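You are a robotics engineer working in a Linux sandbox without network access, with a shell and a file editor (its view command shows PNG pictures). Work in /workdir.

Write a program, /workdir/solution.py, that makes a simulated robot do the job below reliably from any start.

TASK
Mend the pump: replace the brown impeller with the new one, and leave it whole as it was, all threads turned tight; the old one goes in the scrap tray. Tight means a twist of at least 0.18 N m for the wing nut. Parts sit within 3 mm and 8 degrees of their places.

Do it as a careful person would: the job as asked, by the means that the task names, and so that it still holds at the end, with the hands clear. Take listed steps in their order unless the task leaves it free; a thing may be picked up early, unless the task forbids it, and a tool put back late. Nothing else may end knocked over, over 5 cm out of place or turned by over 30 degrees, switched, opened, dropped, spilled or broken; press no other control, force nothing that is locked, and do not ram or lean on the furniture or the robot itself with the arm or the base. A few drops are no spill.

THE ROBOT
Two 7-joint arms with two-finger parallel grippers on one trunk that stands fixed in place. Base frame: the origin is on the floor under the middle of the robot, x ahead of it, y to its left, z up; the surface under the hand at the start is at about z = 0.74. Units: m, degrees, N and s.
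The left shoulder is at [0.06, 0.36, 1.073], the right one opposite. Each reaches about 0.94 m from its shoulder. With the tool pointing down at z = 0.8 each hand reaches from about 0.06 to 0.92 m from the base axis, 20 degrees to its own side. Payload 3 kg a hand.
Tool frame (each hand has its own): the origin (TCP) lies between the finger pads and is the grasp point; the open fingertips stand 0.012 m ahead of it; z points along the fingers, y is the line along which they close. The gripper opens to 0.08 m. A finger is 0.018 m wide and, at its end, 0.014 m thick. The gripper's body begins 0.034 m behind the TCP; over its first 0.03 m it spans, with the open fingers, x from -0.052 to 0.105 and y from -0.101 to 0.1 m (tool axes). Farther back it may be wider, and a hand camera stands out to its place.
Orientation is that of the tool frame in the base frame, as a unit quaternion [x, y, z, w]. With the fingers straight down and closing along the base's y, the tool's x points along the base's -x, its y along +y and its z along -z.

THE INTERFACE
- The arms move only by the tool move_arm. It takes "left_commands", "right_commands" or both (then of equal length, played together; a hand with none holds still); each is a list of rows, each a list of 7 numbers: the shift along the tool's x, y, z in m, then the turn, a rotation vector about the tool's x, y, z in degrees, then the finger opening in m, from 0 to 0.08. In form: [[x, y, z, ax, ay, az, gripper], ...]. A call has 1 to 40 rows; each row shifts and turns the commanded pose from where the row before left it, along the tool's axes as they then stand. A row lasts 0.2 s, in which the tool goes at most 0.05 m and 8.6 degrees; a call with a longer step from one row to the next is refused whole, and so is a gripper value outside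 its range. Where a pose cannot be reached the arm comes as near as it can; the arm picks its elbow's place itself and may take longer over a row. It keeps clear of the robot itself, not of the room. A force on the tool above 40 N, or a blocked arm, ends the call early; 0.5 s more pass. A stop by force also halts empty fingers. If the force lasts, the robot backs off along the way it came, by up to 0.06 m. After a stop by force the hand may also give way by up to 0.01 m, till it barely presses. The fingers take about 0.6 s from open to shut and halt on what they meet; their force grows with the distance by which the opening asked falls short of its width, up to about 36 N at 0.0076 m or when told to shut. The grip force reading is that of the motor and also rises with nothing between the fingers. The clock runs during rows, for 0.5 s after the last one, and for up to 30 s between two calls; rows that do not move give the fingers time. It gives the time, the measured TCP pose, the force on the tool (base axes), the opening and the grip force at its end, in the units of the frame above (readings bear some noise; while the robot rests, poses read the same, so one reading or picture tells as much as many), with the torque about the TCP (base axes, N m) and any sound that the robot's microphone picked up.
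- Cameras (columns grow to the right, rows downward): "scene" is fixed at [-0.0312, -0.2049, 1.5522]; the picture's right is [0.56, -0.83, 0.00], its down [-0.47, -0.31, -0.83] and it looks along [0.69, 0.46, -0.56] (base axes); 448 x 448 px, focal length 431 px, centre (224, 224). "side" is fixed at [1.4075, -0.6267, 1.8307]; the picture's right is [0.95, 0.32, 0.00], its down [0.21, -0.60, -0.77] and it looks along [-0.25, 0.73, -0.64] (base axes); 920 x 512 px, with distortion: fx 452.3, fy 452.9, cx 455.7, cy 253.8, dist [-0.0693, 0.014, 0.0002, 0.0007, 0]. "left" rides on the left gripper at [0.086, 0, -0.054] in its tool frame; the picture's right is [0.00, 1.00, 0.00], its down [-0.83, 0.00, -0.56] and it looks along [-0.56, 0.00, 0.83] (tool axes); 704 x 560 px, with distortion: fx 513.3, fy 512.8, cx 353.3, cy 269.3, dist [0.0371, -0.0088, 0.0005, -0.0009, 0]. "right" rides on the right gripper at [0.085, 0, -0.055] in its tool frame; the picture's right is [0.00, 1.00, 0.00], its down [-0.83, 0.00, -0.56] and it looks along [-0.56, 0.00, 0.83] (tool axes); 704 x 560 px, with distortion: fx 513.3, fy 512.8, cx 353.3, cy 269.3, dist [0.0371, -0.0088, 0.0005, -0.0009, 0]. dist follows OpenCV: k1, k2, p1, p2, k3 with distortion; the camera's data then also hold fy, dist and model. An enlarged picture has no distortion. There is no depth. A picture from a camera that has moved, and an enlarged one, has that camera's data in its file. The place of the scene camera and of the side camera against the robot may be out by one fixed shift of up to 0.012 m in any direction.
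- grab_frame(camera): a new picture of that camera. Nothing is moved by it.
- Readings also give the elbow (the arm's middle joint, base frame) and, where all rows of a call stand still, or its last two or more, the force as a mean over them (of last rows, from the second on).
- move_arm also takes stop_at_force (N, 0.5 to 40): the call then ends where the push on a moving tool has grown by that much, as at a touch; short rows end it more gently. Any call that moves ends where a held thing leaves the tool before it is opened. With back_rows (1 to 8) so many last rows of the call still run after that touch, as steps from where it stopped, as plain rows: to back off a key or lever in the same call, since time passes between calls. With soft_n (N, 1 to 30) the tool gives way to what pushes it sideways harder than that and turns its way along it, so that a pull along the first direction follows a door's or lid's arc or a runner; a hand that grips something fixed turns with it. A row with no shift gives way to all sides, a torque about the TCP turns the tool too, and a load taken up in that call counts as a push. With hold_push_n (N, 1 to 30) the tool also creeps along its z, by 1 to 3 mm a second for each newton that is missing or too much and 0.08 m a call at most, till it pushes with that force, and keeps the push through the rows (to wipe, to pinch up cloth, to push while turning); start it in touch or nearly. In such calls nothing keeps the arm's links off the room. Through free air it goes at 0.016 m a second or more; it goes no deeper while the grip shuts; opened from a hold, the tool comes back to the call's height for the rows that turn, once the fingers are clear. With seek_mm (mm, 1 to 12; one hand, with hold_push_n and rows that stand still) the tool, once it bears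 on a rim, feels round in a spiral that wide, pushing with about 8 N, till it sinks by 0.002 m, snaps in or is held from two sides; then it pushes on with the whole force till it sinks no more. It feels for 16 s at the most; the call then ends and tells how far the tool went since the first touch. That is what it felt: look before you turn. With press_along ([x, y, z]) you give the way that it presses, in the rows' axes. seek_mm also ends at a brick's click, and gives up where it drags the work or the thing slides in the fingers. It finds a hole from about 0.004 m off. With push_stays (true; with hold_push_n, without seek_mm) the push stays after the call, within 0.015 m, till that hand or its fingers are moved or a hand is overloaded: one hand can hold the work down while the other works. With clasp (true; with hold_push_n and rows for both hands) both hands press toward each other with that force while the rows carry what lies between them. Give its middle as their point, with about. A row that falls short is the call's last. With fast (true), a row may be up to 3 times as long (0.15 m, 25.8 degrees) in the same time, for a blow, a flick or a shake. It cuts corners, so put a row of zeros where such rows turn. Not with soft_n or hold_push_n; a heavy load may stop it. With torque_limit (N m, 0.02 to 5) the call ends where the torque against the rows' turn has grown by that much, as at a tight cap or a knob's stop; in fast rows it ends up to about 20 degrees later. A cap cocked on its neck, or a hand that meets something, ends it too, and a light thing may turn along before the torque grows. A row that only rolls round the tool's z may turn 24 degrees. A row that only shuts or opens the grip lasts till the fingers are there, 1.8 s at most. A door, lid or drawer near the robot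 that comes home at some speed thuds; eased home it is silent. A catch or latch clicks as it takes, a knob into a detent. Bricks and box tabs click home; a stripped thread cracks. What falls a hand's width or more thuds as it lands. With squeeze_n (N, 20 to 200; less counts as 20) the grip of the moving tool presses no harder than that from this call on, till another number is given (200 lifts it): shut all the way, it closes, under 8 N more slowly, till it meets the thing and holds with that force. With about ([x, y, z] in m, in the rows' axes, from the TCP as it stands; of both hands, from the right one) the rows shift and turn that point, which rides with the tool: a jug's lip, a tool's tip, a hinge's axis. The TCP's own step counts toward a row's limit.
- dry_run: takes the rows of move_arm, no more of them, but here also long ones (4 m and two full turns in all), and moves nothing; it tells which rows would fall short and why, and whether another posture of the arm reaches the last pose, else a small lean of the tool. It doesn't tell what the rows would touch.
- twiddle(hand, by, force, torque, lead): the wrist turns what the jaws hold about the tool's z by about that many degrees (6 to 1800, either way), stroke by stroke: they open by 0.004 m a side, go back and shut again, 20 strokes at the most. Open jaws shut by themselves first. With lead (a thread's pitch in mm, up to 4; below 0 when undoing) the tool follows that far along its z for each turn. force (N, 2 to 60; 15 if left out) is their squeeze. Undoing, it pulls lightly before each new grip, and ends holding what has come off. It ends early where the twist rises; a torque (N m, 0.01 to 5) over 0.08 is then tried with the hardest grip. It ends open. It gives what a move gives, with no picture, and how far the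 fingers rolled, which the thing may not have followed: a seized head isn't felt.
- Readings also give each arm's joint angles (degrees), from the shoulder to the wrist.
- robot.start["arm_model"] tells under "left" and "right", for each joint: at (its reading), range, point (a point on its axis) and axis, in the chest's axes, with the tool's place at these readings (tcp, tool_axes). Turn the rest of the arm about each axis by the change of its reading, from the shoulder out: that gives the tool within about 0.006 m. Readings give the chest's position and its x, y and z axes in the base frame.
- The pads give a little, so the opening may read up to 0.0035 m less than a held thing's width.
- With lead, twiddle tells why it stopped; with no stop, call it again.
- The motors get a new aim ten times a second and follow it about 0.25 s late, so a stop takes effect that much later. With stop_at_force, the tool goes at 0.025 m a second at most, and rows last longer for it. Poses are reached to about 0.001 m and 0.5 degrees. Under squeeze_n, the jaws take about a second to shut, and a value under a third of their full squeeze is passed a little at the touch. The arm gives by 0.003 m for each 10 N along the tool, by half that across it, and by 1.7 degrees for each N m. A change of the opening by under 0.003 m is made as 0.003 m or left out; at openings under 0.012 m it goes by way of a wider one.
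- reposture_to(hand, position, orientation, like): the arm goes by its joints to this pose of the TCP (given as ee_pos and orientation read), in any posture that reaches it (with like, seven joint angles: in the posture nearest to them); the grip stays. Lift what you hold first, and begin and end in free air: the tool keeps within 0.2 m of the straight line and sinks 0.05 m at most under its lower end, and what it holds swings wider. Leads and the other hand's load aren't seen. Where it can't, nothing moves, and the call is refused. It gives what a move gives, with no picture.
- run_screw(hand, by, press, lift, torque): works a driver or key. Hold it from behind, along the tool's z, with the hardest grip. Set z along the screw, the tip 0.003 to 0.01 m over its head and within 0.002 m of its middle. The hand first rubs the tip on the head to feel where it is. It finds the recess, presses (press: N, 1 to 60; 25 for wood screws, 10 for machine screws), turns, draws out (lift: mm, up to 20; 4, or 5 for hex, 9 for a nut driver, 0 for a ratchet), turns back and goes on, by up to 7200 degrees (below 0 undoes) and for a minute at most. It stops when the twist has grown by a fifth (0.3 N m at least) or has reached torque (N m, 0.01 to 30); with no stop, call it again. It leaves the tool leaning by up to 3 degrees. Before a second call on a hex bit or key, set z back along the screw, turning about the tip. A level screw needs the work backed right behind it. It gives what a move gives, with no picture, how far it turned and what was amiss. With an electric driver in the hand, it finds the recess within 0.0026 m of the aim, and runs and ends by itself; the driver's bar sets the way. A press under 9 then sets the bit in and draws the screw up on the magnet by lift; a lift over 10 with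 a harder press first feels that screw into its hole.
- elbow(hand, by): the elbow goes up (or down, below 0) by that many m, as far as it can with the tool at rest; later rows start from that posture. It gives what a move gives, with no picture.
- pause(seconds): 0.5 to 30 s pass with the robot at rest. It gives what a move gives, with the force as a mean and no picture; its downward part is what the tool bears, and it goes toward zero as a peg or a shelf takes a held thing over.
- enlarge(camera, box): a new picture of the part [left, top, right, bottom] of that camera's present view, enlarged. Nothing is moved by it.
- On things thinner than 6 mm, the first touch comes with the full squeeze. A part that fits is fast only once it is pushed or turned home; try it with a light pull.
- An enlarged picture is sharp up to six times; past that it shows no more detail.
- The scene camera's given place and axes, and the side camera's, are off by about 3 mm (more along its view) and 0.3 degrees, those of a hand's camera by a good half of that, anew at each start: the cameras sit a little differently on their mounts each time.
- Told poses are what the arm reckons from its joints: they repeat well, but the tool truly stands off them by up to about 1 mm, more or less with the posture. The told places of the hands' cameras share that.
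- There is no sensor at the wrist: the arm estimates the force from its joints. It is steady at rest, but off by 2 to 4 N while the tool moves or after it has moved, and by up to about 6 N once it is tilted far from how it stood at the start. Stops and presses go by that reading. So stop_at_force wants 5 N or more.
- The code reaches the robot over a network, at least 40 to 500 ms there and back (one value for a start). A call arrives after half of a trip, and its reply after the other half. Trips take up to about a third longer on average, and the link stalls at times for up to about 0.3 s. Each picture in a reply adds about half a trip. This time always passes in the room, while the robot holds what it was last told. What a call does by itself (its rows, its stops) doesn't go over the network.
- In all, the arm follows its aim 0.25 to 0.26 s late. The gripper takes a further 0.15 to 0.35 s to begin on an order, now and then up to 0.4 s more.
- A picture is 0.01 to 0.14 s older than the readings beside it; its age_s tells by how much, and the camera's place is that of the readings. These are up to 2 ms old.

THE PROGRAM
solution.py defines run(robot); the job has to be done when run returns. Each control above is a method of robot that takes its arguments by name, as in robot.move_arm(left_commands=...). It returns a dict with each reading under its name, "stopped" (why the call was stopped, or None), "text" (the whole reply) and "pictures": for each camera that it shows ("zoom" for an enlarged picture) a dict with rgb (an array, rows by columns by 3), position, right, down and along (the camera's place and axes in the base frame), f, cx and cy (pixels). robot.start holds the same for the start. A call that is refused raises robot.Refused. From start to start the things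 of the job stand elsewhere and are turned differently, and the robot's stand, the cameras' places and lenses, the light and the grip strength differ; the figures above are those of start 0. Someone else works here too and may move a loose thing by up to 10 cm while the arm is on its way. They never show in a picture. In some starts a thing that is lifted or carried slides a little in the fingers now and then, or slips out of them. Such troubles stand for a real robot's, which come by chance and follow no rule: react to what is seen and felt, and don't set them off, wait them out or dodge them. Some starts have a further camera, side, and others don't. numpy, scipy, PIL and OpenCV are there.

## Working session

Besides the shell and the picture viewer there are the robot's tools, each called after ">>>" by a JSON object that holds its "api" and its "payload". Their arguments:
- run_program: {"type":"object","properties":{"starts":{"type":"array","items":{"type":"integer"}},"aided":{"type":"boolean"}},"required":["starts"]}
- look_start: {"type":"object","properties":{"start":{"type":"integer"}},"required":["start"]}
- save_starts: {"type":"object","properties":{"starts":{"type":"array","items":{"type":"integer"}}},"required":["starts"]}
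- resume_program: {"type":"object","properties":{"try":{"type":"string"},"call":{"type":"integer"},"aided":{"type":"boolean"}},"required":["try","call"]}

Start 0 reads:
time: 0.0
left_ee_pos: [0.5452, 0.351, 1.0768]
left_orientation: [0.0, 1.0, 0.0, 0.0]
left_contact_force: [0.0, 0.0, 0.0]
left_wrist_torque: [0.01, 0.0, -0.01]
left_width: 0.0799
left_grasp_force: 0.0
left_joint angles: [0.4, -10.8, 0.7, 130.0, 0.2, 60.8, 0.9]
left_elbow: [0.0819, 0.3591, 1.399]
right_ee_pos: [0.525, -0.1136, 1.1033]
right_orientation: [0.001, 1.0, 0.001, 0.0]
right_contact_force: [0.2, -0.2, -0.2]
right_wrist_torque: [0.01, 0.02, 0.0]
right_width: 0.0799
right_grasp_force: 0.0
right_joint angles: [22.7, -5.0, 5.1, 119.6, 0.6, 65.4, 27.6]
right_elbow: [0.1069, -0.332, 1.3951]
chest position: [-0.0002, 0.0001, 1.073]
chest axes: [[1.0, -0.0002, 0.0], [0.0002, 1.0, 0.0], [0.0, 0.0, 1.0]]
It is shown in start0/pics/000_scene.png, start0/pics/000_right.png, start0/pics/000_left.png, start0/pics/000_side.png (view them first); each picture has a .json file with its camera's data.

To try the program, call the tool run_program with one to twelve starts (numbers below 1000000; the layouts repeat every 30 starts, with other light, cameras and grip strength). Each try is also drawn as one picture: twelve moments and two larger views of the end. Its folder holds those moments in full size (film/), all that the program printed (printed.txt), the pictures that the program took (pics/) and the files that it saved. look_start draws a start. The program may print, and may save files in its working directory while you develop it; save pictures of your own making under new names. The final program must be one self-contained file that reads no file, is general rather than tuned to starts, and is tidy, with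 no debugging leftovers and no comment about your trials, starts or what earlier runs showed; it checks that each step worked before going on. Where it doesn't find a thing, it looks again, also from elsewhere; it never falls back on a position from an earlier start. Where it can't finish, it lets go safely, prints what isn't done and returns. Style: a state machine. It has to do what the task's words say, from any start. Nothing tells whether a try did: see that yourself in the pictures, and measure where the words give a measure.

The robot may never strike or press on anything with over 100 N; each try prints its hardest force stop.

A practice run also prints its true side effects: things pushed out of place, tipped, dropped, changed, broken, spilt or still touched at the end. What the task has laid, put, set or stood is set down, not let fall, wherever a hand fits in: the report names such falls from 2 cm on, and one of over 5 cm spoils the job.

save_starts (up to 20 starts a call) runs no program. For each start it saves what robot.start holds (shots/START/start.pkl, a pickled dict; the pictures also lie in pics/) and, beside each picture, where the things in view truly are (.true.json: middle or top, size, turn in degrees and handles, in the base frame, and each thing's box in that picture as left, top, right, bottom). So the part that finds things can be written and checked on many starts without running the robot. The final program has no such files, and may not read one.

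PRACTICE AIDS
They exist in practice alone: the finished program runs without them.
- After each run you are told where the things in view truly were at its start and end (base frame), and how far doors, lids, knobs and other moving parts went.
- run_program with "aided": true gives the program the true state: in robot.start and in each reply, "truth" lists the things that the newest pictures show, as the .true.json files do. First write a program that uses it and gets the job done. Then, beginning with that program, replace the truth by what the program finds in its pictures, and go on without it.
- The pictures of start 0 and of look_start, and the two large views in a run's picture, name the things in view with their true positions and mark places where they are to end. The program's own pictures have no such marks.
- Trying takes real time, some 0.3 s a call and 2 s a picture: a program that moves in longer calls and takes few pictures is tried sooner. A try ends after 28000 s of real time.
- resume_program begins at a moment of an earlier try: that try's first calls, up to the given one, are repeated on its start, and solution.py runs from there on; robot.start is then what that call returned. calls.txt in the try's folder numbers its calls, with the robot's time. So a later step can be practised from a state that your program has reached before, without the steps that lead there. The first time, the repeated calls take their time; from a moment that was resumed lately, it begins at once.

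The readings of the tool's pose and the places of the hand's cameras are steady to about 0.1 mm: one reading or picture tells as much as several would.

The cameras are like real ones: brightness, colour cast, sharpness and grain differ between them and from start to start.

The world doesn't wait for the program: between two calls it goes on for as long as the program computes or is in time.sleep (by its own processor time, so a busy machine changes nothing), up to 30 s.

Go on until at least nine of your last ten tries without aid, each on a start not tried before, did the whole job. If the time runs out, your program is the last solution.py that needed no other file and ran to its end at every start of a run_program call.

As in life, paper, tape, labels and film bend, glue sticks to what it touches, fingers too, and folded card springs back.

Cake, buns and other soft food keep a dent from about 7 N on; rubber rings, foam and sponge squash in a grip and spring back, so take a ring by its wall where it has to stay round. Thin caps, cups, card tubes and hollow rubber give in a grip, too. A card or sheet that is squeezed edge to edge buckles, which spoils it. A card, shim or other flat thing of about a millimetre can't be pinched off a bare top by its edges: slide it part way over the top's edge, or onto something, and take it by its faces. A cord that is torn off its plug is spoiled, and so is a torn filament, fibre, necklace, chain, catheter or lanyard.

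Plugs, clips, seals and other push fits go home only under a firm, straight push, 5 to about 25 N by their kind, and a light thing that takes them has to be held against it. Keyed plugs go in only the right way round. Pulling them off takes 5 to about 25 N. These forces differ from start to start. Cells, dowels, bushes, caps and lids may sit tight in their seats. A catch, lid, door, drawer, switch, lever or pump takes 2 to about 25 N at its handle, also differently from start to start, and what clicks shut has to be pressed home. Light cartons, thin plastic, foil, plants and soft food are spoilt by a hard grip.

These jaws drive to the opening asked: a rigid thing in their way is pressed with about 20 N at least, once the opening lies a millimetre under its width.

```bash
cd /workdir; ls -laR . | head -60; cat start0/pics/*.json | head -150; nproc; free -g
```

```text
.:
total 16
drwxr-xr-x  4 agent agent 4096 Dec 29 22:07 .
drwxr-xr-x 22 root  root  4096 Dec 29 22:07 ..
drwxr-xr-x  2 agent agent 4096 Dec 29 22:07 pics
drwxr-xr-x  3 agent agent 4096 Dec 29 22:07 start0

./pics:
total 8
drwxr-xr-x 2 agent agent 4096 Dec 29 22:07 .
drwxr-xr-x 4 agent agent 4096 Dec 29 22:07 ..

./start0:
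total 12
drwxr-xr-x 3 agent agent 4096 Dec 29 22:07 .
drwxr-xr-x 4 agent agent 4096 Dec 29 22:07 ..
drwxr-xr-x 2 agent agent 4096 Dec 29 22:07 pics

./start0/pics:
total 2004
drwxr-xr-x 2 agent agent   4096 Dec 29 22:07 .
drwxr-xr-x 3 agent agent   4096 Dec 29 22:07 ..
-rw-r--r-- 1 agent agent    271 Jan  1  1970 000_left.json
-rw-r--r-- 1 agent agent 481512 Jan  1  1970 000_left.png
-rw-r--r-- 1 agent agent    276 Jan  1  1970 000_right.json
-rw-r--r-- 1 agent agent 404155 Jan  1  1970 000_right.png
-rw-r--r-- 1 agent agent    199 Jan  1  1970 000_scene.json
-rw-r--r-- 1 agent agent 350415 Jan  1  1970 000_scene.png
-rw-r--r-- 1 agent agent    275 Jan  1  1970 000_side.json
-rw-r--r-- 1 agent agent 784372 Jan  1  1970 000_side.png
{"position": [0.4594, 0.3511, 1.131], "right": [0.002, 1.0, 0.0001], "down": [0.8266, -0.0017, 0.5627], "along": [0.5627, -0.001, -0.8266], "f": 513.3, "cx": 353.3, "cy": 269.3, "fy": 512.8, "dist": [0.0371, -0.0088, 0.0005, -0.0009, 0], "model": "radial", "age_s": 0.04}{"position": [0.4403, -0.1143, 1.1586], "right": [0.0039, 1.0, 0.0011], "down": [0.8269, -0.0039, 0.5623], "along": [0.5623, -0.0013, -0.8269], "f": 513.3, "cx": 353.3, "cy": 269.3, "fy": 512.8, "dist": [0.0371, -0.0088, 0.0005, -0.0009, 0], "model": "radial", "age_s": 0.044}{"position": [-0.0312, -0.2049, 1.5522], "right": [0.5558, -0.8313, 0.0], "down": [-0.4688, -0.3134, -0.8258], "along": [0.6865, 0.459, -0.5639], "f": 431.1, "cx": 224.0, "cy": 224.0, "age_s": 0.065}{"position": [1.4075, -0.6267, 1.8307], "right": [0.9459, 0.3246, 0.0], "down": [0.2076, -0.6049, -0.7687], "along": [-0.2495, 0.7271, -0.6396], "f": 452.3, "cx": 455.7, "cy": 253.8, "fy": 452.9, "dist": [-0.0693, 0.014, 0.0002, 0.0007, 0], "model": "radial", "age_s": 0.088}2
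               total        used        free      shared  buff/cache   available
Mem:               3           0           3           0           0           3
Swap:              0           0           0
```

View /workdir/start0/pics/000_scene.png

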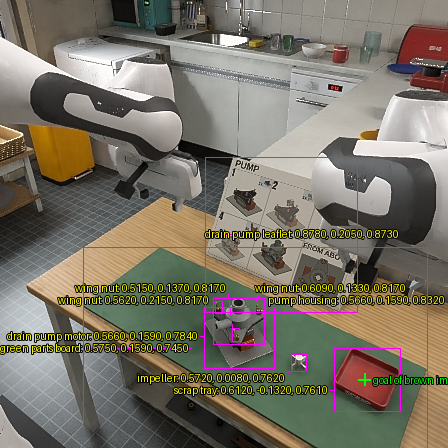

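View /workdir/start0/pics/000_right.png

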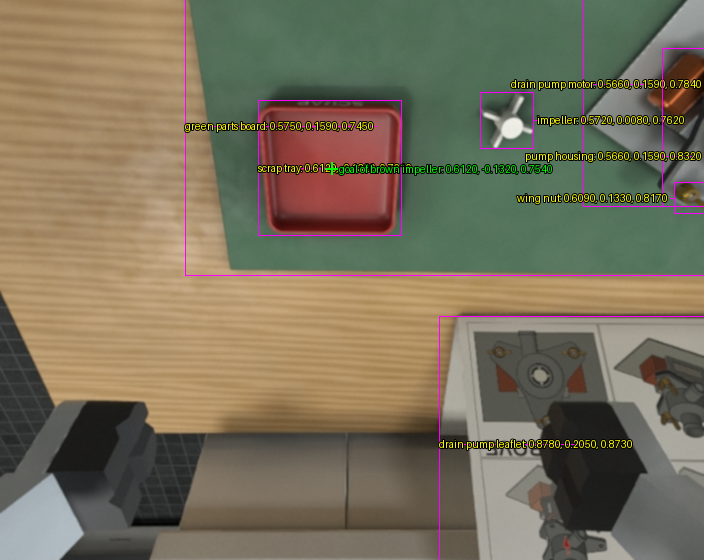

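View /workdir/start0/pics/000_left.png

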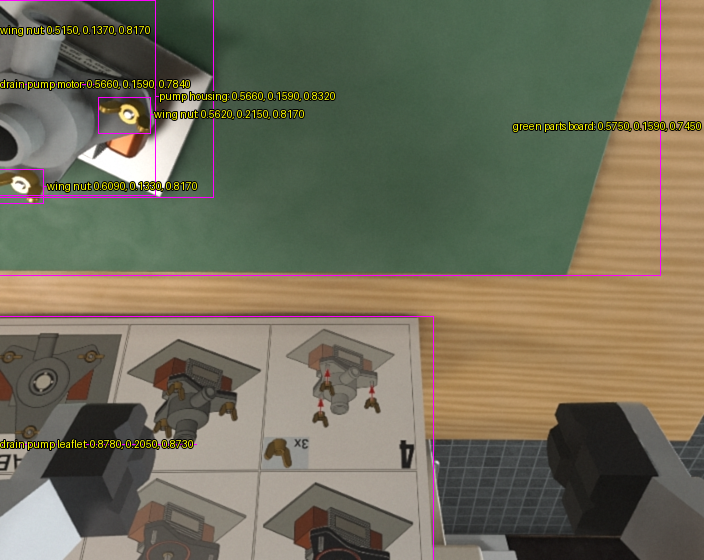

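View /workdir/start0/pics/000_side.png

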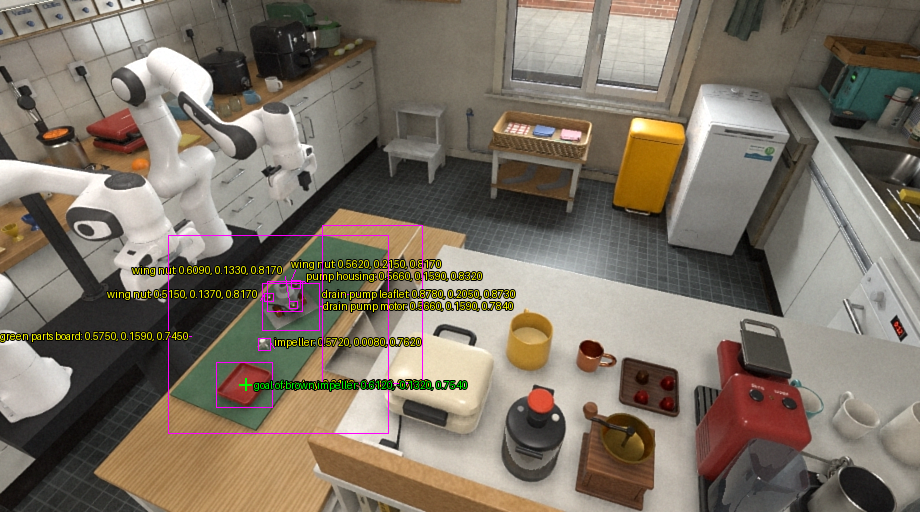

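>>> {"api": "save_starts", "payload": {"starts": [0,1,2,3,4,5,6,7,8,9,10,11,12,13,14,15,16,17,18,19]}}

```text
shots/0: start.pkl, pics/000_scene.true.json, pics/000_right.true.json, pics/000_left.true.json, pics/000_side.true.json
shots/1: start.pkl, pics/000_scene.true.json, pics/000_right.true.json, pics/000_left.true.json, pics/000_side.true.json
shots/2: start.pkl, pics/000_scene.true.json, pics/000_right.true.json, pics/000_left.true.json, pics/000_side.true.json
shots/3: start.pkl, pics/000_scene.true.json, pics/000_right.true.json, pics/000_left.true.json, pics/000_side.true.json
shots/4: start.pkl, pics/000_scene.true.json, pics/000_right.true.json, pics/000_left.true.json, pics/000_side.true.json
shots/5: start.pkl, pics/000_scene.true.json, pics/000_right.true.json, pics/000_left.true.json, pics/000_side.true.json
shots/6: start.pkl, pics/000_scene.true.json, pics/000_right.true.json, pics/000_left.true.json, pics/000_side.true.json
shots/7: start.pkl, pics/000_scene.true.json, pics/000_right.true.json, pics/000_left.true.json, pics/000_side.true.json
shots/8: start.pkl, pics/000_scene.true.json, pics/000_right.true.json, pics/000_left.true.json, pics/000_side.true.json
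shots/9: start.pkl, pics/000_scene.true.json, pics/000_right.true.json, pics/000_left.true.json, pics/000_side.true.json
shots/10: start.pkl, pics/000_scene.true.json, pics/000_right.true.json, pics/000_left.true.json, pics/000_side.true.json
shots/11: start.pkl, pics/000_scene.true.json, pics/000_right.true.json, pics/000_left.true.json, pics/000_side.true.json
shots/12: start.pkl, pics/000_scene.true.json, pics/000_right.true.json, pics/000_left.true.json, pics/000_side.true.json
shots/13: start.pkl, pics/000_scene.true.json, pics/000_right.true.json, pics/000_left.true.json, pics/000_side.true.json
shots/14: start.pkl, pics/000_scene.true.json, pics/000_right.true.json, pics/000_left.true.json, pics/000_side.true.json
shots/15: start.pkl, pics/000_scene.true.json, pics/000_right.true.json, pics/000_left.true.json, pics/000_side.true.json
shots/16: start.pkl, pics/000_scene.true.json, pics/000_right.true.json, pics/000_left.true.json, pics/000_side.true.json
shots/17: start.pkl, pics/000_scene.true.json, pics/000_right.true.json, pics/000_left.true.json, pics/000_side.true.json
shots/18: start.pkl, pics/000_scene.true.json, pics/000_right.true.json, pics/000_left.true.json, pics/000_side.true.json
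shots/19: start.pkl, pics/000_scene.true.json, pics/000_right.true.json, pics/000_left.true.json, pics/000_side.true.json
```

```bash
cd /workdir; ls shots/0 shots/0/pics; cat shots/0/pics/000_scene.true.json; echo; python3 -c "
import pickle
s=pickle.load(open('shots/0/start.pkl','rb'))
for k,v in s.items():
    if k=='pictures':
        for c,p in v.items(): print(c,{a:(b if a!='rgb' else b.shape) for a,b in p.items()})
    else: print(k,':',v)
"; python3 -c "import cv2,scipy,numpy,sys;print(cv2.__version__,scipy.__version__,numpy.__version__,sys.version)"; pip list 2>/dev/null
```

```text
shots/0:
pics
start.pkl

shots/0/pics:
000_left.json
000_left.png
000_left.true.json
000_right.json
000_right.png
000_right.true.json
000_scene.json
000_scene.png
000_scene.true.json
000_side.json
000_side.png
000_side.true.json
{"time_s": 0.0, "things": [{"name": "drain pump motor", "centre": [0.566, 0.159, 0.784], "size": [0.15, 0.118, 0.069], "yaw": -121.0, "tilt": 0, "foot_top_z": [0.75, 0.819], "box": [204, 307, 274, 368]}, {"name": "impeller", "centre": [0.572, 0.008, 0.762], "size": [0.042, 0.042, 0.025], "yaw": 160.0, "tilt": 0, "foot_top_z": [0.75, 0.775], "box": [291, 354, 306, 371]}, {"name": "pump housing", "centre": [0.566, 0.159, 0.832], "size": [0.112, 0.121, 0.061], "yaw": -121.0, "tilt": 0, "foot_top_z": [0.802, 0.863], "box": [213, 298, 264, 344]}, {"name": "wing nut", "centre": [0.609, 0.133, 0.817], "size": [0.029, 0.014, 0.021], "yaw": -121.0, "tilt": 0, "foot_top_z": [0.807, 0.828], "box": [255, 303, 263, 315]}, {"name": "wing nut", "centre": [0.562, 0.215, 0.817], "size": [0.029, 0.014, 0.021], "yaw": -121.0, "tilt": 0, "foot_top_z": [0.807, 0.828], "box": [215, 301, 222, 313]}, {"name": "wing nut", "centre": [0.515, 0.137, 0.817], "size": [0.029, 0.014, 0.021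], "yaw": -121.0, "tilt": 0, "foot_top_z": [0.807, 0.828], "box": [232, 328, 239, 341]}, {"name": "scrap tray", "top": [0.612, -0.132, 0.754], "size": [0.1, 0.1], "yaw": -91.0}, {"name": "scrap tray", "centre": [0.612, -0.132, 0.761], "size": [0.11, 0.11, 0.022], "yaw": -91.0, "tilt": 0, "foot_top_z": [0.75, 0.772], "box": [334, 348, 400, 411]}, {"name": "green parts board", "centre": [0.575, 0.159, 0.745], "size": [0.78, 0.3, 0.01], "yaw": -91.0, "tilt": 0, "foot_top_z": [0.74, 0.75], "box": [83, 247, 427, 448]}, {"name": "drain pump leaflet", "centre": [0.878, 0.205, 0.873], "size": [0.42, 0.193, 0.265], "yaw": -90.0, "tilt": 0, "foot_top_z": [0.74, 1.005], "box": [205, 157, 357, 312]}]}
stopped : None
text : time: 0.0
left_ee_pos: [0.5452, 0.351, 1.0768]
left_orientation: [0.0, 1.0, 0.0, 0.0]
left_contact_force: [0.0, 0.0, 0.0]
left_wrist_torque: [0.01, 0.0, -0.01]
left_width: 0.0799
left_grasp_force: 0.0
left_joint angles: [0.4, -10.8, 0.7, 130.0, 0.2, 60.8, 0.9]
left_elbow: [0.0819, 0.3591, 1.399]
right_ee_pos: [0.525, -0.1136, 1.1033]
right_orientation: [0.001, 1.0, 0.001, 0.0]
right_contact_force: [0.2, -0.2, -0.2]
right_wrist_torque: [0.01, 0.02, 0.0]
right_width: 0.0799
right_grasp_force: 0.0
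right_joint angles: [22.7, -5.0, 5.1, 119.6, 0.6, 65.4, 27.6]
right_elbow: [0.1069, -0.332, 1.3951]
chest position: [-0.0002, 0.0001, 1.073]
chest axes: [[1.0, -0.0002, 0.0], [0.0002, 1.0, 0.0], [0.0, 0.0, 1.0]]
time : 0.0
left_ee_pos : [0.5452, 0.351, 1.0768]
left_orientation : [0.0, 1.0, 0.0, 0.0]
left_contact_force : [0.0, 0.0, 0.0]
left_wrist_torque : [0.01, 0.0, -0.01]
left_width : 0.0799
left_grasp_force : 0.0
left_joint angles : [0.4, -10.8, 0.7, 130.0, 0.2, 60.8, 0.9]
left_elbow : [0.0819, 0.3591, 1.399]
right_ee_pos : [0.525, -0.1136, 1.1033]
right_orientation : [0.001, 1.0, 0.001, 0.0]
right_contact_force : [0.2, -0.2, -0.2]
right_wrist_torque : [0.01, 0.02, 0.0]
right_width : 0.0799
right_grasp_force : 0.0
right_joint angles : [22.7, -5.0, 5.1, 119.6, 0.6, 65.4, 27.6]
right_elbow : [0.1069, -0.332, 1.3951]
chest position : [-0.0002, 0.0001, 1.073]
chest axes : [[1.0, -0.0002, 0.0], [0.0002, 1.0, 0.0], [0.0, 0.0, 1.0]]
scene {'position': array([-0.0312, -0.2049,  1.5522]), 'right': array([ 0.5558, -0.8313,  0.    ]), 'down': array([-0.4688, -0.3134, -0.8258]), 'along': array([ 0.6865,  0.459 , -0.5639]), 'f': 431.1, 'cx': 224.0, 'cy': 224.0, 'age_s': 0.065, 'rgb': (448, 448, 3)}
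right {'position': array([ 0.4403, -0.1143,  1.1586]), 'right': array([0.0039, 1.    , 0.0011]), 'down': array([ 0.8269, -0.0039,  0.5623]), 'along': array([ 0.5623, -0.0013, -0.8269]), 'f': 513.3, 'cx': 353.3, 'cy': 269.3, 'fy': 512.8, 'dist': array([ 0.0371, -0.0088,  0.0005, -0.0009,  0.    ]), 'model': 'radial', 'age_s': 0.044, 'rgb': (560, 704, 3)}
left {'position': array([0.4594, 0.3511, 1.131 ]), 'right': array([2.e-03, 1.e+00, 1.e-04]), 'down': array([ 0.8266, -0.0017,  0.5627]), 'along': array([ 0.5627, -0.001 , -0.8266]), 'f': 513.3, 'cx': 353.3, 'cy': 269.3, 'fy': 512.8, 'dist': array([ 0.0371, -0.0088,  0.0005, -0.0009,  0.    ]), 'model': 'radial', 'age_s': 0.04, 'rgb': (560, 704, 3)}
side {'position': array([ 1.4075, -0.6267,  1.8307]), 'right': array([0.9459, 0.3246, 0.    ]), 'down': array([ 0.2076, -0.6049, -0.7687]), 'along': array([-0.2495,  0.7271, -0.6396]), 'f': 452.3, 'cx': 455.7, 'cy': 253.8, 'fy': 452.9, 'dist': array([-0.0693,  0.014 ,  0.0002,  0.0007,  0.    ]), 'model': 'radial', 'age_s': 0.088, 'rgb': (512, 920, 3)}
arm_model : {'left': {'at': [0.35, -10.83, 0.65, 130.0, 0.15, 60.83, 0.92], 'range': [[-164.0, 164.0], [-99.0, 99.0], [-164.0, 164.0], [6.0, 174.0], [-164.0, 164.0], [-33.0, 179.0], [-209.0, 119.0]], 'point': [[0.06, 0.36, 0.0], [0.06, 0.36, 0.0], [0.0006, 0.3604, 0.3104], [0.0816, 0.3589, 0.3259], [0.4571, 0.3527, 0.2107], [0.4571, 0.3527, 0.2107], [0.5451, 0.3512, 0.1037]], 'axis': [[0.0, 0.0, -1.0], [0.0061, 1.0, 0.0], [0.1879, -0.0012, -0.9822], [0.0173, 0.9998, 0.0021], [-0.8731, 0.0141, 0.4874], [0.016, 0.9999, -0.0002], [0.0, 0.0002, 1.0]], 'slides': [False, False, False, False, False, False, False], 'tcp': [0.5451, 0.3512, 0.0037], 'tool_axes': [[-1.0, -0.0001, 0.0], [-0.0001, 1.0, -0.0002], [0.0, -0.0002, -1.0]]}, 'right':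 {'at': [22.66, -5.03, 5.09, 119.57, 0.56, 65.45, 27.6], 'range': [[-164.0, 164.0], [-99.0, 99.0], [-164.0, 164.0], [6.0, 174.0], [-164.0, 164.0], [-33.0, 179.0], [-209.0, 119.0]], 'point': [[0.06, -0.36, 0.0], [0.06, -0.36, 0.0], [0.0344, -0.3707, 0.3148], [0.1072, -0.3324, 0.322], [0.4469, -0.1545, 0.2374], [0.4469, -0.1545, 0.2374], [0.5249, -0.1137, 0.1304]], 'axis': [[0.0, 0.0, 1.0], [-0.3853, 0.9228, 0.0], [-0.0809, -0.0338, 0.9962], [-0.4654, 0.8851, -0.0078], [0.8066, 0.4204, -0.4156], [-0.4618, 0.887, 0.0011], [-0.0005, 0.0009, -1.0]], 'slides': [False, False, False, False, False, False, False], 'tcp': [0.5249, -0.1136, 0.0304], 'tool_axes': [[-1.0, 0.0017, 0.0005], [0.0017, 1.0, 0.0009], [-0.0005, 0.0009, -1.0]]}}
4.12.0 1.16.1 2.3.5 3.13.15 (main, Aug  5 2026, 12:25:43) [GCC 15.3.0]
```

```bash
cd /workdir; python3 -c "
import json,pickle,glob
for i in range(20):
    s=pickle.load(open(f'shots/{i}/start.pkl','rb'))
    th={}
    for f in glob.glob(f'shots/{i}/pics/*.true.json'):
        for t in json.load(open(f))['things']:
            if 'centre' in t: th[(t['name'],tuple(t['centre']))]=t
    print('---',i,list(s['pictures']),s['left_ee_pos'],s['right_ee_pos'],s['chest position'],s['arm_model']['left']['point'][0], s['pictures']['scene']['position'])
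    for k,t in sorted(th.items()): print('   ',t['name'],t['centre'],t['size'],t['yaw'],t['foot_top_z'])
"

```

```text
--- 0 ['scene', 'right', 'left', 'side'] [0.5452, 0.351, 1.0768] [0.525, -0.1136, 1.1033] [-0.0002, 0.0001, 1.073] [0.06, 0.36, 0.0] [-0.0312 -0.2049  1.5522]
    drain pump leaflet [0.878, 0.205, 0.873] [0.42, 0.193, 0.265] -90.0 [0.74, 1.005]
    drain pump motor [0.566, 0.159, 0.784] [0.15, 0.118, 0.069] -121.0 [0.75, 0.819]
    green parts board [0.575, 0.159, 0.745] [0.78, 0.3, 0.01] -91.0 [0.74, 0.75]
    impeller [0.572, 0.008, 0.762] [0.042, 0.042, 0.025] 160.0 [0.75, 0.775]
    pump housing [0.566, 0.159, 0.832] [0.112, 0.121, 0.061] -121.0 [0.802, 0.863]
    scrap tray [0.612, -0.132, 0.761] [0.11, 0.11, 0.022] -91.0 [0.75, 0.772]
    wing nut [0.515, 0.137, 0.817] [0.029, 0.014, 0.021] -121.0 [0.807, 0.828]
    wing nut [0.562, 0.215, 0.817] [0.029, 0.014, 0.021] -121.0 [0.807, 0.828]
    wing nut [0.609, 0.133, 0.817] [0.029, 0.014, 0.021] -121.0 [0.807, 0.828]
--- 1 ['scene', 'right', 'left', 'side'] [0.4424, 0.3443, 1.0246] [0.5953, -0.1759, 1.0717] [-0.0001, -0.0001, 1.0731] [0.06, 0.36, 0.0] [ 0.3402 -0.5836  1.1991]
    drain pump motor [0.754, 0.202, 0.784] [0.15, 0.118, 0.069] -103.0 [0.75, 0.819]
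    green parts board [0.689, 0.111, 0.745] [0.78, 0.3, 0.01] -89.0 [0.74, 0.75]
    impeller [0.734, -0.048, 0.762] [0.042, 0.042, 0.025] 162.0 [0.75, 0.775]
    pump housing [0.754, 0.203, 0.832] [0.112, 0.121, 0.061] -103.0 [0.802, 0.863]
    scrap tray [0.736, -0.178, 0.761] [0.11, 0.11, 0.022] -89.0 [0.75, 0.772]
    wing nut [0.712, 0.165, 0.817] [0.029, 0.014, 0.021] -103.0 [0.807, 0.828]
    wing nut [0.732, 0.254, 0.817] [0.029, 0.014, 0.021] -103.0 [0.807, 0.828]
    wing nut [0.803, 0.192, 0.817] [0.029, 0.014, 0.021] -103.0 [0.807, 0.828]
--- 2 ['scene', 'right', 'left', 'side'] [0.4559, 0.3101, 1.0273] [0.6365, -0.1256, 1.1153] [-0.0, 0.0001, 1.0729] [0.06, 0.36, 0.0] [-0.5326 -1.3026  1.7565]
    drain pump motor [0.803, 0.129, 0.784] [0.15, 0.118, 0.069] -87.0 [0.75, 0.819]
    green parts board [0.739, 0.146, 0.745] [0.78, 0.3, 0.01] -90.0 [0.74, 0.75]
    impeller [0.633, 0.01, 0.762] [0.042, 0.042, 0.025] 178.0 [0.75, 0.775]
    pump housing [0.802, 0.129, 0.832] [0.112, 0.121, 0.061] -87.0 [0.802, 0.863]
    scrap tray [0.779, -0.144, 0.761] [0.11, 0.11, 0.022] -90.0 [0.75, 0.772]
    wing nut [0.768, 0.173, 0.817] [0.029, 0.014, 0.021] -87.0 [0.807, 0.828]
    wing nut [0.772, 0.082, 0.817] [0.029, 0.014, 0.021] -87.0 [0.807, 0.828]
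    wing nut [0.853, 0.132, 0.817] [0.029, 0.014, 0.021] -87.0 [0.807, 0.828]
--- 3 ['scene', 'right', 'left', 'side'] [0.6013, 0.1705, 1.0915] [0.5094, -0.2627, 1.0448] [-0.0001, -0.0001, 1.0728] [0.06, 0.36, 0.0] [ 0.0573 -0.1497  1.8069]
    drain pump motor [0.659, 0.015, 0.784] [0.15, 0.118, 0.069] -128.0 [0.75, 0.819]
    green parts board [0.681, 0.018, 0.745] [0.78, 0.3, 0.01] -90.0 [0.74, 0.75]
    impeller [0.681, -0.143, 0.762] [0.042, 0.042, 0.025] -125.0 [0.75, 0.775]
    pump housing [0.659, 0.015, 0.832] [0.112, 0.121, 0.061] -128.0 [0.802, 0.863]
    scrap tray [0.724, -0.272, 0.761] [0.11, 0.11, 0.022] -90.0 [0.75, 0.772]
    wing nut [0.605, -0.001, 0.817] [0.029, 0.014, 0.021] -128.0 [0.807, 0.828]
    wing nut [0.662, 0.071, 0.817] [0.029, 0.014, 0.021] -128.0 [0.807, 0.828]
    wing nut [0.698, -0.016, 0.817] [0.029, 0.014, 0.021] -128.0 [0.807, 0.828]
--- 4 ['scene', 'right', 'left', 'side'] [0.3836, 0.3817, 1.0402] [0.5764, -0.0207, 1.0582] [0.0001, -0.0, 1.0732] [0.06, 0.36, 0.0] [ 0.1711 -0.4505  1.1179]
    drain pump motor [0.528, 0.314, 0.784] [0.15, 0.118, 0.069] -69.0 [0.75, 0.819]
    green parts board [0.588, 0.221, 0.745] [0.78, 0.3, 0.01] -88.0 [0.74, 0.75]
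    impeller [0.429, 0.065, 0.757] [0.042, 0.042, 0.025] 49.0 [0.735, 0.779]
    pump housing [0.528, 0.314, 0.832] [0.112, 0.121, 0.061] -69.0 [0.802, 0.863]
    scrap tray [0.563, -0.032, 0.761] [0.11, 0.11, 0.022] 1.0 [0.75, 0.772]
    wing nut [0.481, 0.346, 0.817] [0.029, 0.014, 0.021] -69.0 [0.807, 0.828]
    wing nut [0.514, 0.26, 0.817] [0.029, 0.014, 0.021] -69.0 [0.807, 0.828]
    wing nut [0.575, 0.332, 0.817] [0.029, 0.014, 0.021] -69.0 [0.807, 0.828]
--- 5 ['scene', 'right', 'left', 'side'] [0.4926, 0.3594, 1.0404] [0.4791, -0.0759, 1.0211] [0.0, -0.0001, 1.073] [0.06, 0.36, 0.0] [-0.0686  0.0139  1.5211]
    drain pump motor [0.745, 0.286, 0.784] [0.15, 0.118, 0.069] -105.0 [0.75, 0.819]
    green parts board [0.739, 0.239, 0.745] [0.78, 0.3, 0.01] -92.0 [0.74, 0.75]
    impeller [0.619, 0.08, 0.762] [0.042, 0.042, 0.025] 97.0 [0.75, 0.775]
    pump housing [0.744, 0.286, 0.832] [0.112, 0.121, 0.061] -105.0 [0.802, 0.863]
    scrap tray [0.769, -0.053, 0.761] [0.11, 0.11, 0.022] -92.0 [0.75, 0.772]
    wing nut [0.701, 0.251, 0.817] [0.029, 0.014, 0.021] -105.0 [0.807, 0.828]
    wing nut [0.725, 0.339, 0.817] [0.029, 0.014, 0.021] -105.0 [0.807, 0.828]
    wing nut [0.793, 0.273, 0.817] [0.029, 0.014, 0.021] -105.0 [0.807, 0.828]
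--- 6 ['scene', 'right', 'left', 'side'] [0.4652, 0.225, 1.0612] [0.6305, -0.2642, 1.0964] [-0.0002, 0.0003, 1.0729] [0.06, 0.36, 0.0] [ 0.1204 -0.8615  1.226 ]
    drain pump motor [0.718, 0.109, 0.784] [0.15, 0.118, 0.069] -72.0 [0.75, 0.819]
    green parts board [0.744, 0.089, 0.745] [0.78, 0.3, 0.01] -89.0 [0.74, 0.75]
    impeller [0.614, -0.097, 0.762] [0.042, 0.042, 0.025] -11.0 [0.75, 0.775]
    pump housing [0.718, 0.109, 0.832] [0.112, 0.121, 0.061] -72.0 [0.802, 0.863]
    scrap tray [0.729, -0.159, 0.761] [0.11, 0.11, 0.022] 121.0 [0.75, 0.772]
    wing nut [0.673, 0.142, 0.817] [0.029, 0.014, 0.021] -72.0 [0.807, 0.828]
    wing nut [0.702, 0.055, 0.817] [0.029, 0.014, 0.021] -72.0 [0.807, 0.828]
    wing nut [0.766, 0.125, 0.817] [0.029, 0.014, 0.021] -72.0 [0.807, 0.828]
--- 7 ['scene', 'right', 'left', 'side'] [0.5795, 0.3504, 1.0501] [0.5382, -0.1086, 1.043] [-0.0, -0.0001, 1.0728] [0.06, 0.36, 0.0] [-0.0853  0.0072  1.4938]
    drain pump motor [0.622, 0.191, 0.784] [0.15, 0.118, 0.069] -93.0 [0.75, 0.819]
    green parts board [0.687, 0.089, 0.745] [0.78, 0.3, 0.01] -88.0 [0.74, 0.75]
    impeller [0.715, -0.088, 0.762] [0.042, 0.042, 0.025] 162.0 [0.75, 0.775]
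    pump housing [0.621, 0.191, 0.832] [0.112, 0.121, 0.061] -93.0 [0.802, 0.863]
    scrap tray [0.736, -0.2, 0.761] [0.11, 0.11, 0.022] -88.0 [0.75, 0.772]
    wing nut [0.586, 0.147, 0.817] [0.029, 0.014, 0.021] -93.0 [0.807, 0.828]
    wing nut [0.592, 0.238, 0.817] [0.029, 0.014, 0.021] -93.0 [0.807, 0.828]
    wing nut [0.672, 0.188, 0.817] [0.029, 0.014, 0.021] -93.0 [0.807, 0.828]
--- 8 ['scene', 'right', 'left', 'side'] [0.5214, 0.2803, 1.0317] [0.5972, -0.1952, 1.026] [-0.0002, 0.0, 1.0729] [0.06, 0.36, 0.0] [-7.1100e-02 -1.2000e-03  1.5141e+00]
    drain pump motor [0.791, 0.143, 0.784] [0.15, 0.118, 0.069] -115.0 [0.75, 0.819]
    green parts board [0.75, 0.076, 0.745] [0.78, 0.3, 0.01] -91.0 [0.74, 0.75]
    impeller [0.738, -0.113, 0.762] [0.042, 0.042, 0.025] -30.0 [0.75, 0.775]
    pump housing [0.791, 0.143, 0.832] [0.112, 0.121, 0.061] -115.0 [0.802, 0.863]
    scrap tray [0.787, -0.215, 0.761] [0.11, 0.11, 0.022] -91.0 [0.75, 0.772]
    wing nut [0.742, 0.116, 0.817] [0.029, 0.014, 0.021] -115.0 [0.807, 0.828]
    wing nut [0.781, 0.199, 0.817] [0.029, 0.014, 0.021] -115.0 [0.807, 0.828]
    wing nut [0.836, 0.122, 0.817] [0.029, 0.014, 0.021] -115.0 [0.807, 0.828]
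--- 9 ['scene', 'right', 'left', 'side'] [0.4503, 0.3541, 1.0873] [0.5375, -0.1491, 1.0614] [-0.0001, -0.0001, 1.0731] [0.06, 0.36, 0.0] [-0.0832 -0.0028  1.4961]
    drain pump motor [0.654, 0.19, 0.784] [0.15, 0.118, 0.069] -81.0 [0.75, 0.819]
    green parts board [0.675, 0.092, 0.745] [0.78, 0.3, 0.01] -91.0 [0.74, 0.75]
    impeller [0.619, -0.098, 0.762] [0.042, 0.042, 0.025] 46.0 [0.75, 0.775]
    pump housing [0.654, 0.19, 0.832] [0.112, 0.121, 0.061] -81.0 [0.802, 0.863]
    scrap tray [0.711, -0.198, 0.761] [0.11, 0.11, 0.022] -91.0 [0.75, 0.772]
    wing nut [0.615, 0.23, 0.817] [0.029, 0.014, 0.021] -81.0 [0.807, 0.828]
    wing nut [0.629, 0.14, 0.817] [0.029, 0.014, 0.021] -81.0 [0.807, 0.828]
    wing nut [0.703, 0.198, 0.817] [0.029, 0.014, 0.021] -81.0 [0.807, 0.828]
--- 10 ['scene', 'right', 'left', 'side'] [0.5618, 0.3496, 1.0292] [0.5966, -0.1595, 1.1095] [-0.0001, 0.0001, 1.0732] [0.06, 0.36, 0.0] [ 0.8295 -0.7648  1.1015]
    drain pump motor [0.726, 0.207, 0.784] [0.15, 0.118, 0.069] -109.0 [0.75, 0.819]
    green parts board [0.731, 0.148, 0.745] [0.78, 0.3, 0.01] -88.0 [0.74, 0.75]
    impeller [0.721, 0.006, 0.762] [0.042, 0.042, 0.025] 101.0 [0.75, 0.775]
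    pump housing [0.725, 0.207, 0.832] [0.112, 0.121, 0.061] -109.0 [0.802, 0.863]
    scrap tray [0.781, -0.141, 0.761] [0.11, 0.11, 0.022] -88.0 [0.75, 0.772]
    wing nut [0.68, 0.174, 0.817] [0.029, 0.014, 0.021] -109.0 [0.807, 0.828]
    wing nut [0.71, 0.261, 0.817] [0.029, 0.014, 0.021] -109.0 [0.807, 0.828]
    wing nut [0.773, 0.19, 0.817] [0.029, 0.014, 0.021] -109.0 [0.807, 0.828]
--- 11 ['scene', 'right', 'left', 'side'] [0.4475, 0.328, 1.0642] [0.5941, -0.1317, 1.0438] [-0.0001, -0.0, 1.073] [0.06, 0.36, 0.0] [-0.1252 -0.7405  1.3209]
    drain pump leaflet [0.917, 0.096, 0.873] [0.42, 0.193, 0.265] -93.0 [0.74, 1.005]
    drain pump motor [0.62, 0.141, 0.784] [0.15, 0.118, 0.069] -143.0 [0.75, 0.819]
    green parts board [0.639, 0.052, 0.745] [0.78, 0.3, 0.01] -90.0 [0.74, 0.75]
    impeller [0.617, -0.101, 0.762] [0.042, 0.042, 0.025] -17.0 [0.75, 0.775]
    pump housing [0.62, 0.141, 0.832] [0.112, 0.121, 0.061] -143.0 [0.802, 0.863]
    scrap tray [0.677, -0.238, 0.761] [0.11, 0.11, 0.022] -90.0 [0.75, 0.772]
    wing nut [0.564, 0.14, 0.817] [0.029, 0.014, 0.021] -143.0 [0.807, 0.828]
    wing nut [0.638, 0.194, 0.817] [0.029, 0.014, 0.021] -143.0 [0.807, 0.828]
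    wing nut [0.65, 0.101, 0.817] [0.029, 0.014, 0.021] -143.0 [0.807, 0.828]
--- 12 ['scene', 'right', 'left', 'side'] [0.5424, 0.299, 1.03] [0.6258, -0.2044, 1.1141] [0.0001, 0.0001, 1.0731] [0.06, 0.36, 0.0] [-0.0315 -1.181   1.2935]
    drain pump motor [0.665, 0.132, 0.784] [0.15, 0.118, 0.069] -106.0 [0.75, 0.819]
    green parts board [0.703, 0.165, 0.745] [0.78, 0.3, 0.01] -90.0 [0.74, 0.75]
    impeller [0.552, -0.022, 0.762] [0.042, 0.042, 0.025] -11.0 [0.75, 0.775]
    pump housing [0.664, 0.132, 0.832] [0.112, 0.121, 0.061] -106.0 [0.802, 0.863]
    scrap tray [0.674, -0.068, 0.761] [0.11, 0.11, 0.022] -91.0 [0.75, 0.772]
    wing nut [0.621, 0.097, 0.817] [0.029, 0.014, 0.021] -106.0 [0.807, 0.828]
    wing nut [0.646, 0.185, 0.817] [0.029, 0.014, 0.021] -106.0 [0.807, 0.828]
    wing nut [0.713, 0.118, 0.817] [0.029, 0.014, 0.021] -106.0 [0.807, 0.828]
--- 13 ['scene', 'right', 'left', 'side'] [0.566, 0.2209, 1.0132] [0.5831, -0.2162, 1.032] [0.0, -0.0001, 1.0729] [0.06, 0.36, 0.0] [-7.210e-02  7.000e-04  1.512e+00]
    drain pump motor [0.793, 0.078, 0.784] [0.15, 0.118, 0.069] -68.0 [0.75, 0.819]
    green parts board [0.743, 0.2, 0.745] [0.78, 0.3, 0.01] -91.0 [0.74, 0.75]
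    impeller [0.752, 0.318, 0.762] [0.042, 0.042, 0.025] -20.0 [0.75, 0.775]
    pump housing [0.793, 0.077, 0.832] [0.112, 0.121, 0.061] -68.0 [0.802, 0.863]
    scrap tray [0.779, -0.091, 0.761] [0.11, 0.11, 0.022] -91.0 [0.75, 0.772]
    wing nut [0.746, 0.108, 0.817] [0.029, 0.014, 0.021] -68.0 [0.807, 0.828]
    wing nut [0.78, 0.023, 0.817] [0.029, 0.014, 0.021] -68.0 [0.807, 0.828]
    wing nut [0.84, 0.096, 0.817] [0.029, 0.014, 0.021] -68.0 [0.807, 0.828]
--- 14 ['scene', 'right', 'left', 'side'] [0.4815, 0.4328, 1.0869] [0.6664, -0.1591, 1.0452] [-0.0001, 0.0001, 1.0729] [0.06, 0.36, 0.0] [-0.073   0.0031  1.5106]
    drain pump motor [0.758, 0.235, 0.784] [0.15, 0.118, 0.069] -94.0 [0.75, 0.819]
    green parts board [0.683, 0.246, 0.745] [0.78, 0.3, 0.01] -89.0 [0.74, 0.75]
    impeller [0.583, 0.023, 0.762] [0.042, 0.042, 0.025] 38.0 [0.75, 0.775]
    pump housing [0.757, 0.235, 0.832] [0.112, 0.121, 0.061] -94.0 [0.802, 0.863]
    scrap tray [0.728, -0.043, 0.761] [0.11, 0.11, 0.022] -89.0 [0.75, 0.772]
    wing nut [0.722, 0.192, 0.817] [0.029, 0.014, 0.021] -94.0 [0.807, 0.828]
    wing nut [0.728, 0.283, 0.817] [0.029, 0.014, 0.021] -94.0 [0.807, 0.828]
    wing nut [0.808, 0.232, 0.817] [0.029, 0.014, 0.021] -94.0 [0.807, 0.828]
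--- 15 ['scene', 'right', 'left', 'side'] [0.603, 0.1734, 1.0383] [0.4997, -0.3281, 1.0607] [-0.0002, -0.0001, 1.0731] [0.06, 0.36, 0.0] [ 0.4028 -0.6882  1.4519]
    drain pump leaflet [0.972, 0.022, 0.873] [0.42, 0.193, 0.265] -89.0 [0.74, 1.005]
    drain pump motor [0.751, -0.089, 0.784] [0.15, 0.118, 0.069] -94.0 [0.75, 0.819]
    green parts board [0.697, 0.037, 0.745] [0.78, 0.3, 0.01] -90.0 [0.74, 0.75]
    impeller [0.533, -0.093, 0.759] [0.042, 0.042, 0.025] 0.0 [0.74, 0.777]
    pump housing [0.75, -0.089, 0.832] [0.112, 0.121, 0.061] -94.0 [0.802, 0.863]
    scrap tray [0.735, -0.254, 0.761] [0.11, 0.11, 0.022] -90.0 [0.75, 0.772]
    wing nut [0.715, -0.133, 0.817] [0.029, 0.014, 0.021] -94.0 [0.807, 0.828]
    wing nut [0.721, -0.041, 0.817] [0.029, 0.014, 0.021] -94.0 [0.807, 0.828]
    wing nut [0.8, -0.093, 0.817] [0.029, 0.014, 0.021] -94.0 [0.807, 0.828]
--- 16 ['scene', 'right', 'left', 'side'] [0.4483, 0.4579, 1.0903] [0.5406, 0.0169, 1.0352] [0.0001, -0.0002, 1.0729] [0.06, 0.36, 0.0] [-0.08    0.0177  1.5026]
    drain pump motor [0.712, 0.336, 0.784] [0.15, 0.118, 0.069] -79.0 [0.75, 0.819]
    green parts board [0.725, 0.234, 0.745] [0.78, 0.3, 0.01] -89.0 [0.74, 0.75]
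    impeller [0.713, 0.045, 0.762] [0.042, 0.042, 0.025] -88.0 [0.75, 0.775]
    pump housing [0.711, 0.336, 0.832] [0.112, 0.121, 0.061] -79.0 [0.802, 0.863]
    scrap tray [0.771, -0.055, 0.761] [0.11, 0.11, 0.022] -89.0 [0.75, 0.772]
    wing nut [0.671, 0.375, 0.817] [0.029, 0.014, 0.021] -79.0 [0.807, 0.828]
    wing nut [0.689, 0.285, 0.817] [0.029, 0.014, 0.021] -79.0 [0.807, 0.828]
    wing nut [0.761, 0.346, 0.817] [0.029, 0.014, 0.021] -79.0 [0.807, 0.828]
--- 17 ['scene', 'right', 'left', 'side'] [0.5128, 0.4119, 1.0862] [0.6421, -0.1628, 1.0855] [0.0, -0.0, 1.0731] [0.06, 0.36, 0.0] [ 0.3286 -0.5721  1.138 ]
    drain pump motor [0.75, 0.188, 0.784] [0.15, 0.118, 0.069] -112.0 [0.75, 0.819]
    green parts board [0.745, 0.09, 0.745] [0.78, 0.3, 0.01] -90.0 [0.74, 0.75]
    impeller [0.74, -0.108, 0.762] [0.042, 0.042, 0.025] -95.0 [0.75, 0.775]
    pump housing [0.75, 0.188, 0.832] [0.112, 0.121, 0.061] -112.0 [0.802, 0.863]
    scrap tray [0.785, -0.2, 0.761] [0.11, 0.11, 0.022] -90.0 [0.75, 0.772]
    wing nut [0.703, 0.158, 0.817] [0.029, 0.014, 0.021] -112.0 [0.807, 0.828]
    wing nut [0.737, 0.243, 0.817] [0.029, 0.014, 0.021] -112.0 [0.807, 0.828]
    wing nut [0.797, 0.17, 0.817] [0.029, 0.014, 0.021] -112.0 [0.807, 0.828]
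--- 18 ['scene', 'right', 'left', 'side'] [0.4273, 0.3736, 1.028] [0.6889, -0.1172, 1.0136] [0.0001, 0.0001, 1.0731] [0.06, 0.36, 0.0] [-0.0533 -1.1676  1.4191]
    drain pump leaflet [0.97, 0.14, 0.873] [0.42, 0.193, 0.265] -90.0 [0.74, 1.005]
    drain pump motor [0.713, 0.24, 0.784] [0.15, 0.118, 0.069] -117.0 [0.75, 0.819]
    green parts board [0.692, 0.136, 0.745] [0.78, 0.3, 0.01] -92.0 [0.74, 0.75]
    impeller [0.693, 0.023, 0.762] [0.042, 0.042, 0.025] 81.0 [0.75, 0.775]
    pump housing [0.712, 0.24, 0.832] [0.112, 0.121, 0.061] -117.0 [0.802, 0.863]
    scrap tray [0.722, -0.155, 0.761] [0.11, 0.11, 0.022] -92.0 [0.75, 0.772]
    wing nut [0.663, 0.214, 0.817] [0.029, 0.014, 0.021] -117.0 [0.807, 0.828]
    wing nut [0.705, 0.296, 0.817] [0.029, 0.014, 0.021] -117.0 [0.807, 0.828]
    wing nut [0.757, 0.217, 0.817] [0.029, 0.014, 0.021] -117.0 [0.807, 0.828]
--- 19 ['scene', 'right', 'left', 'side'] [0.5681, 0.3787, 1.0327] [0.6678, -0.142, 1.0613] [0.0001, -0.0001, 1.0732] [0.06, 0.36, 0.0] [ 0.106  -0.1381  1.5908]
    drain pump motor [0.735, 0.262, 0.784] [0.15, 0.118, 0.069] -84.0 [0.75, 0.819]
    green parts board [0.748, 0.168, 0.745] [0.78, 0.3, 0.01] -89.0 [0.74, 0.75]
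    impeller [0.687, -0.03, 0.762] [0.042, 0.042, 0.025] -169.0 [0.75, 0.775]
    pump housing [0.735, 0.262, 0.832] [0.112, 0.121, 0.061] -84.0 [0.802, 0.863]
    scrap tray [0.794, -0.121, 0.761] [0.11, 0.11, 0.022] -89.0 [0.75, 0.772]
    wing nut [0.698, 0.305, 0.817] [0.029, 0.014, 0.021] -84.0 [0.807, 0.828]
    wing nut [0.708, 0.213, 0.817] [0.029, 0.014, 0.021] -84.0 [0.807, 0.828]
    wing nut [0.785, 0.267, 0.817] [0.029, 0.014, 0.021] -84.0 [0.807, 0.828]
```

```bash
cd /workdir; mkdir -p tmp; python3 -c "
import pickle,cv2,numpy as np
ims=[]
for i in range(20):
    s=pickle.load(open(f'shots/{i}/start.pkl','rb'))
    im=cv2.resize(s['pictures']['scene']['rgb'][:,:,::-1],(400,400)).copy()
    cv2.putText(im,str(i),(5,25),0,1,(0,255,255),2)
    ims.append(im)
cv2.imwrite('tmp/m.png',np.vstack([np.hstack(ims[r*5:r*5+5]) for r in range(4)]))
"

```

```text
(no output)
```

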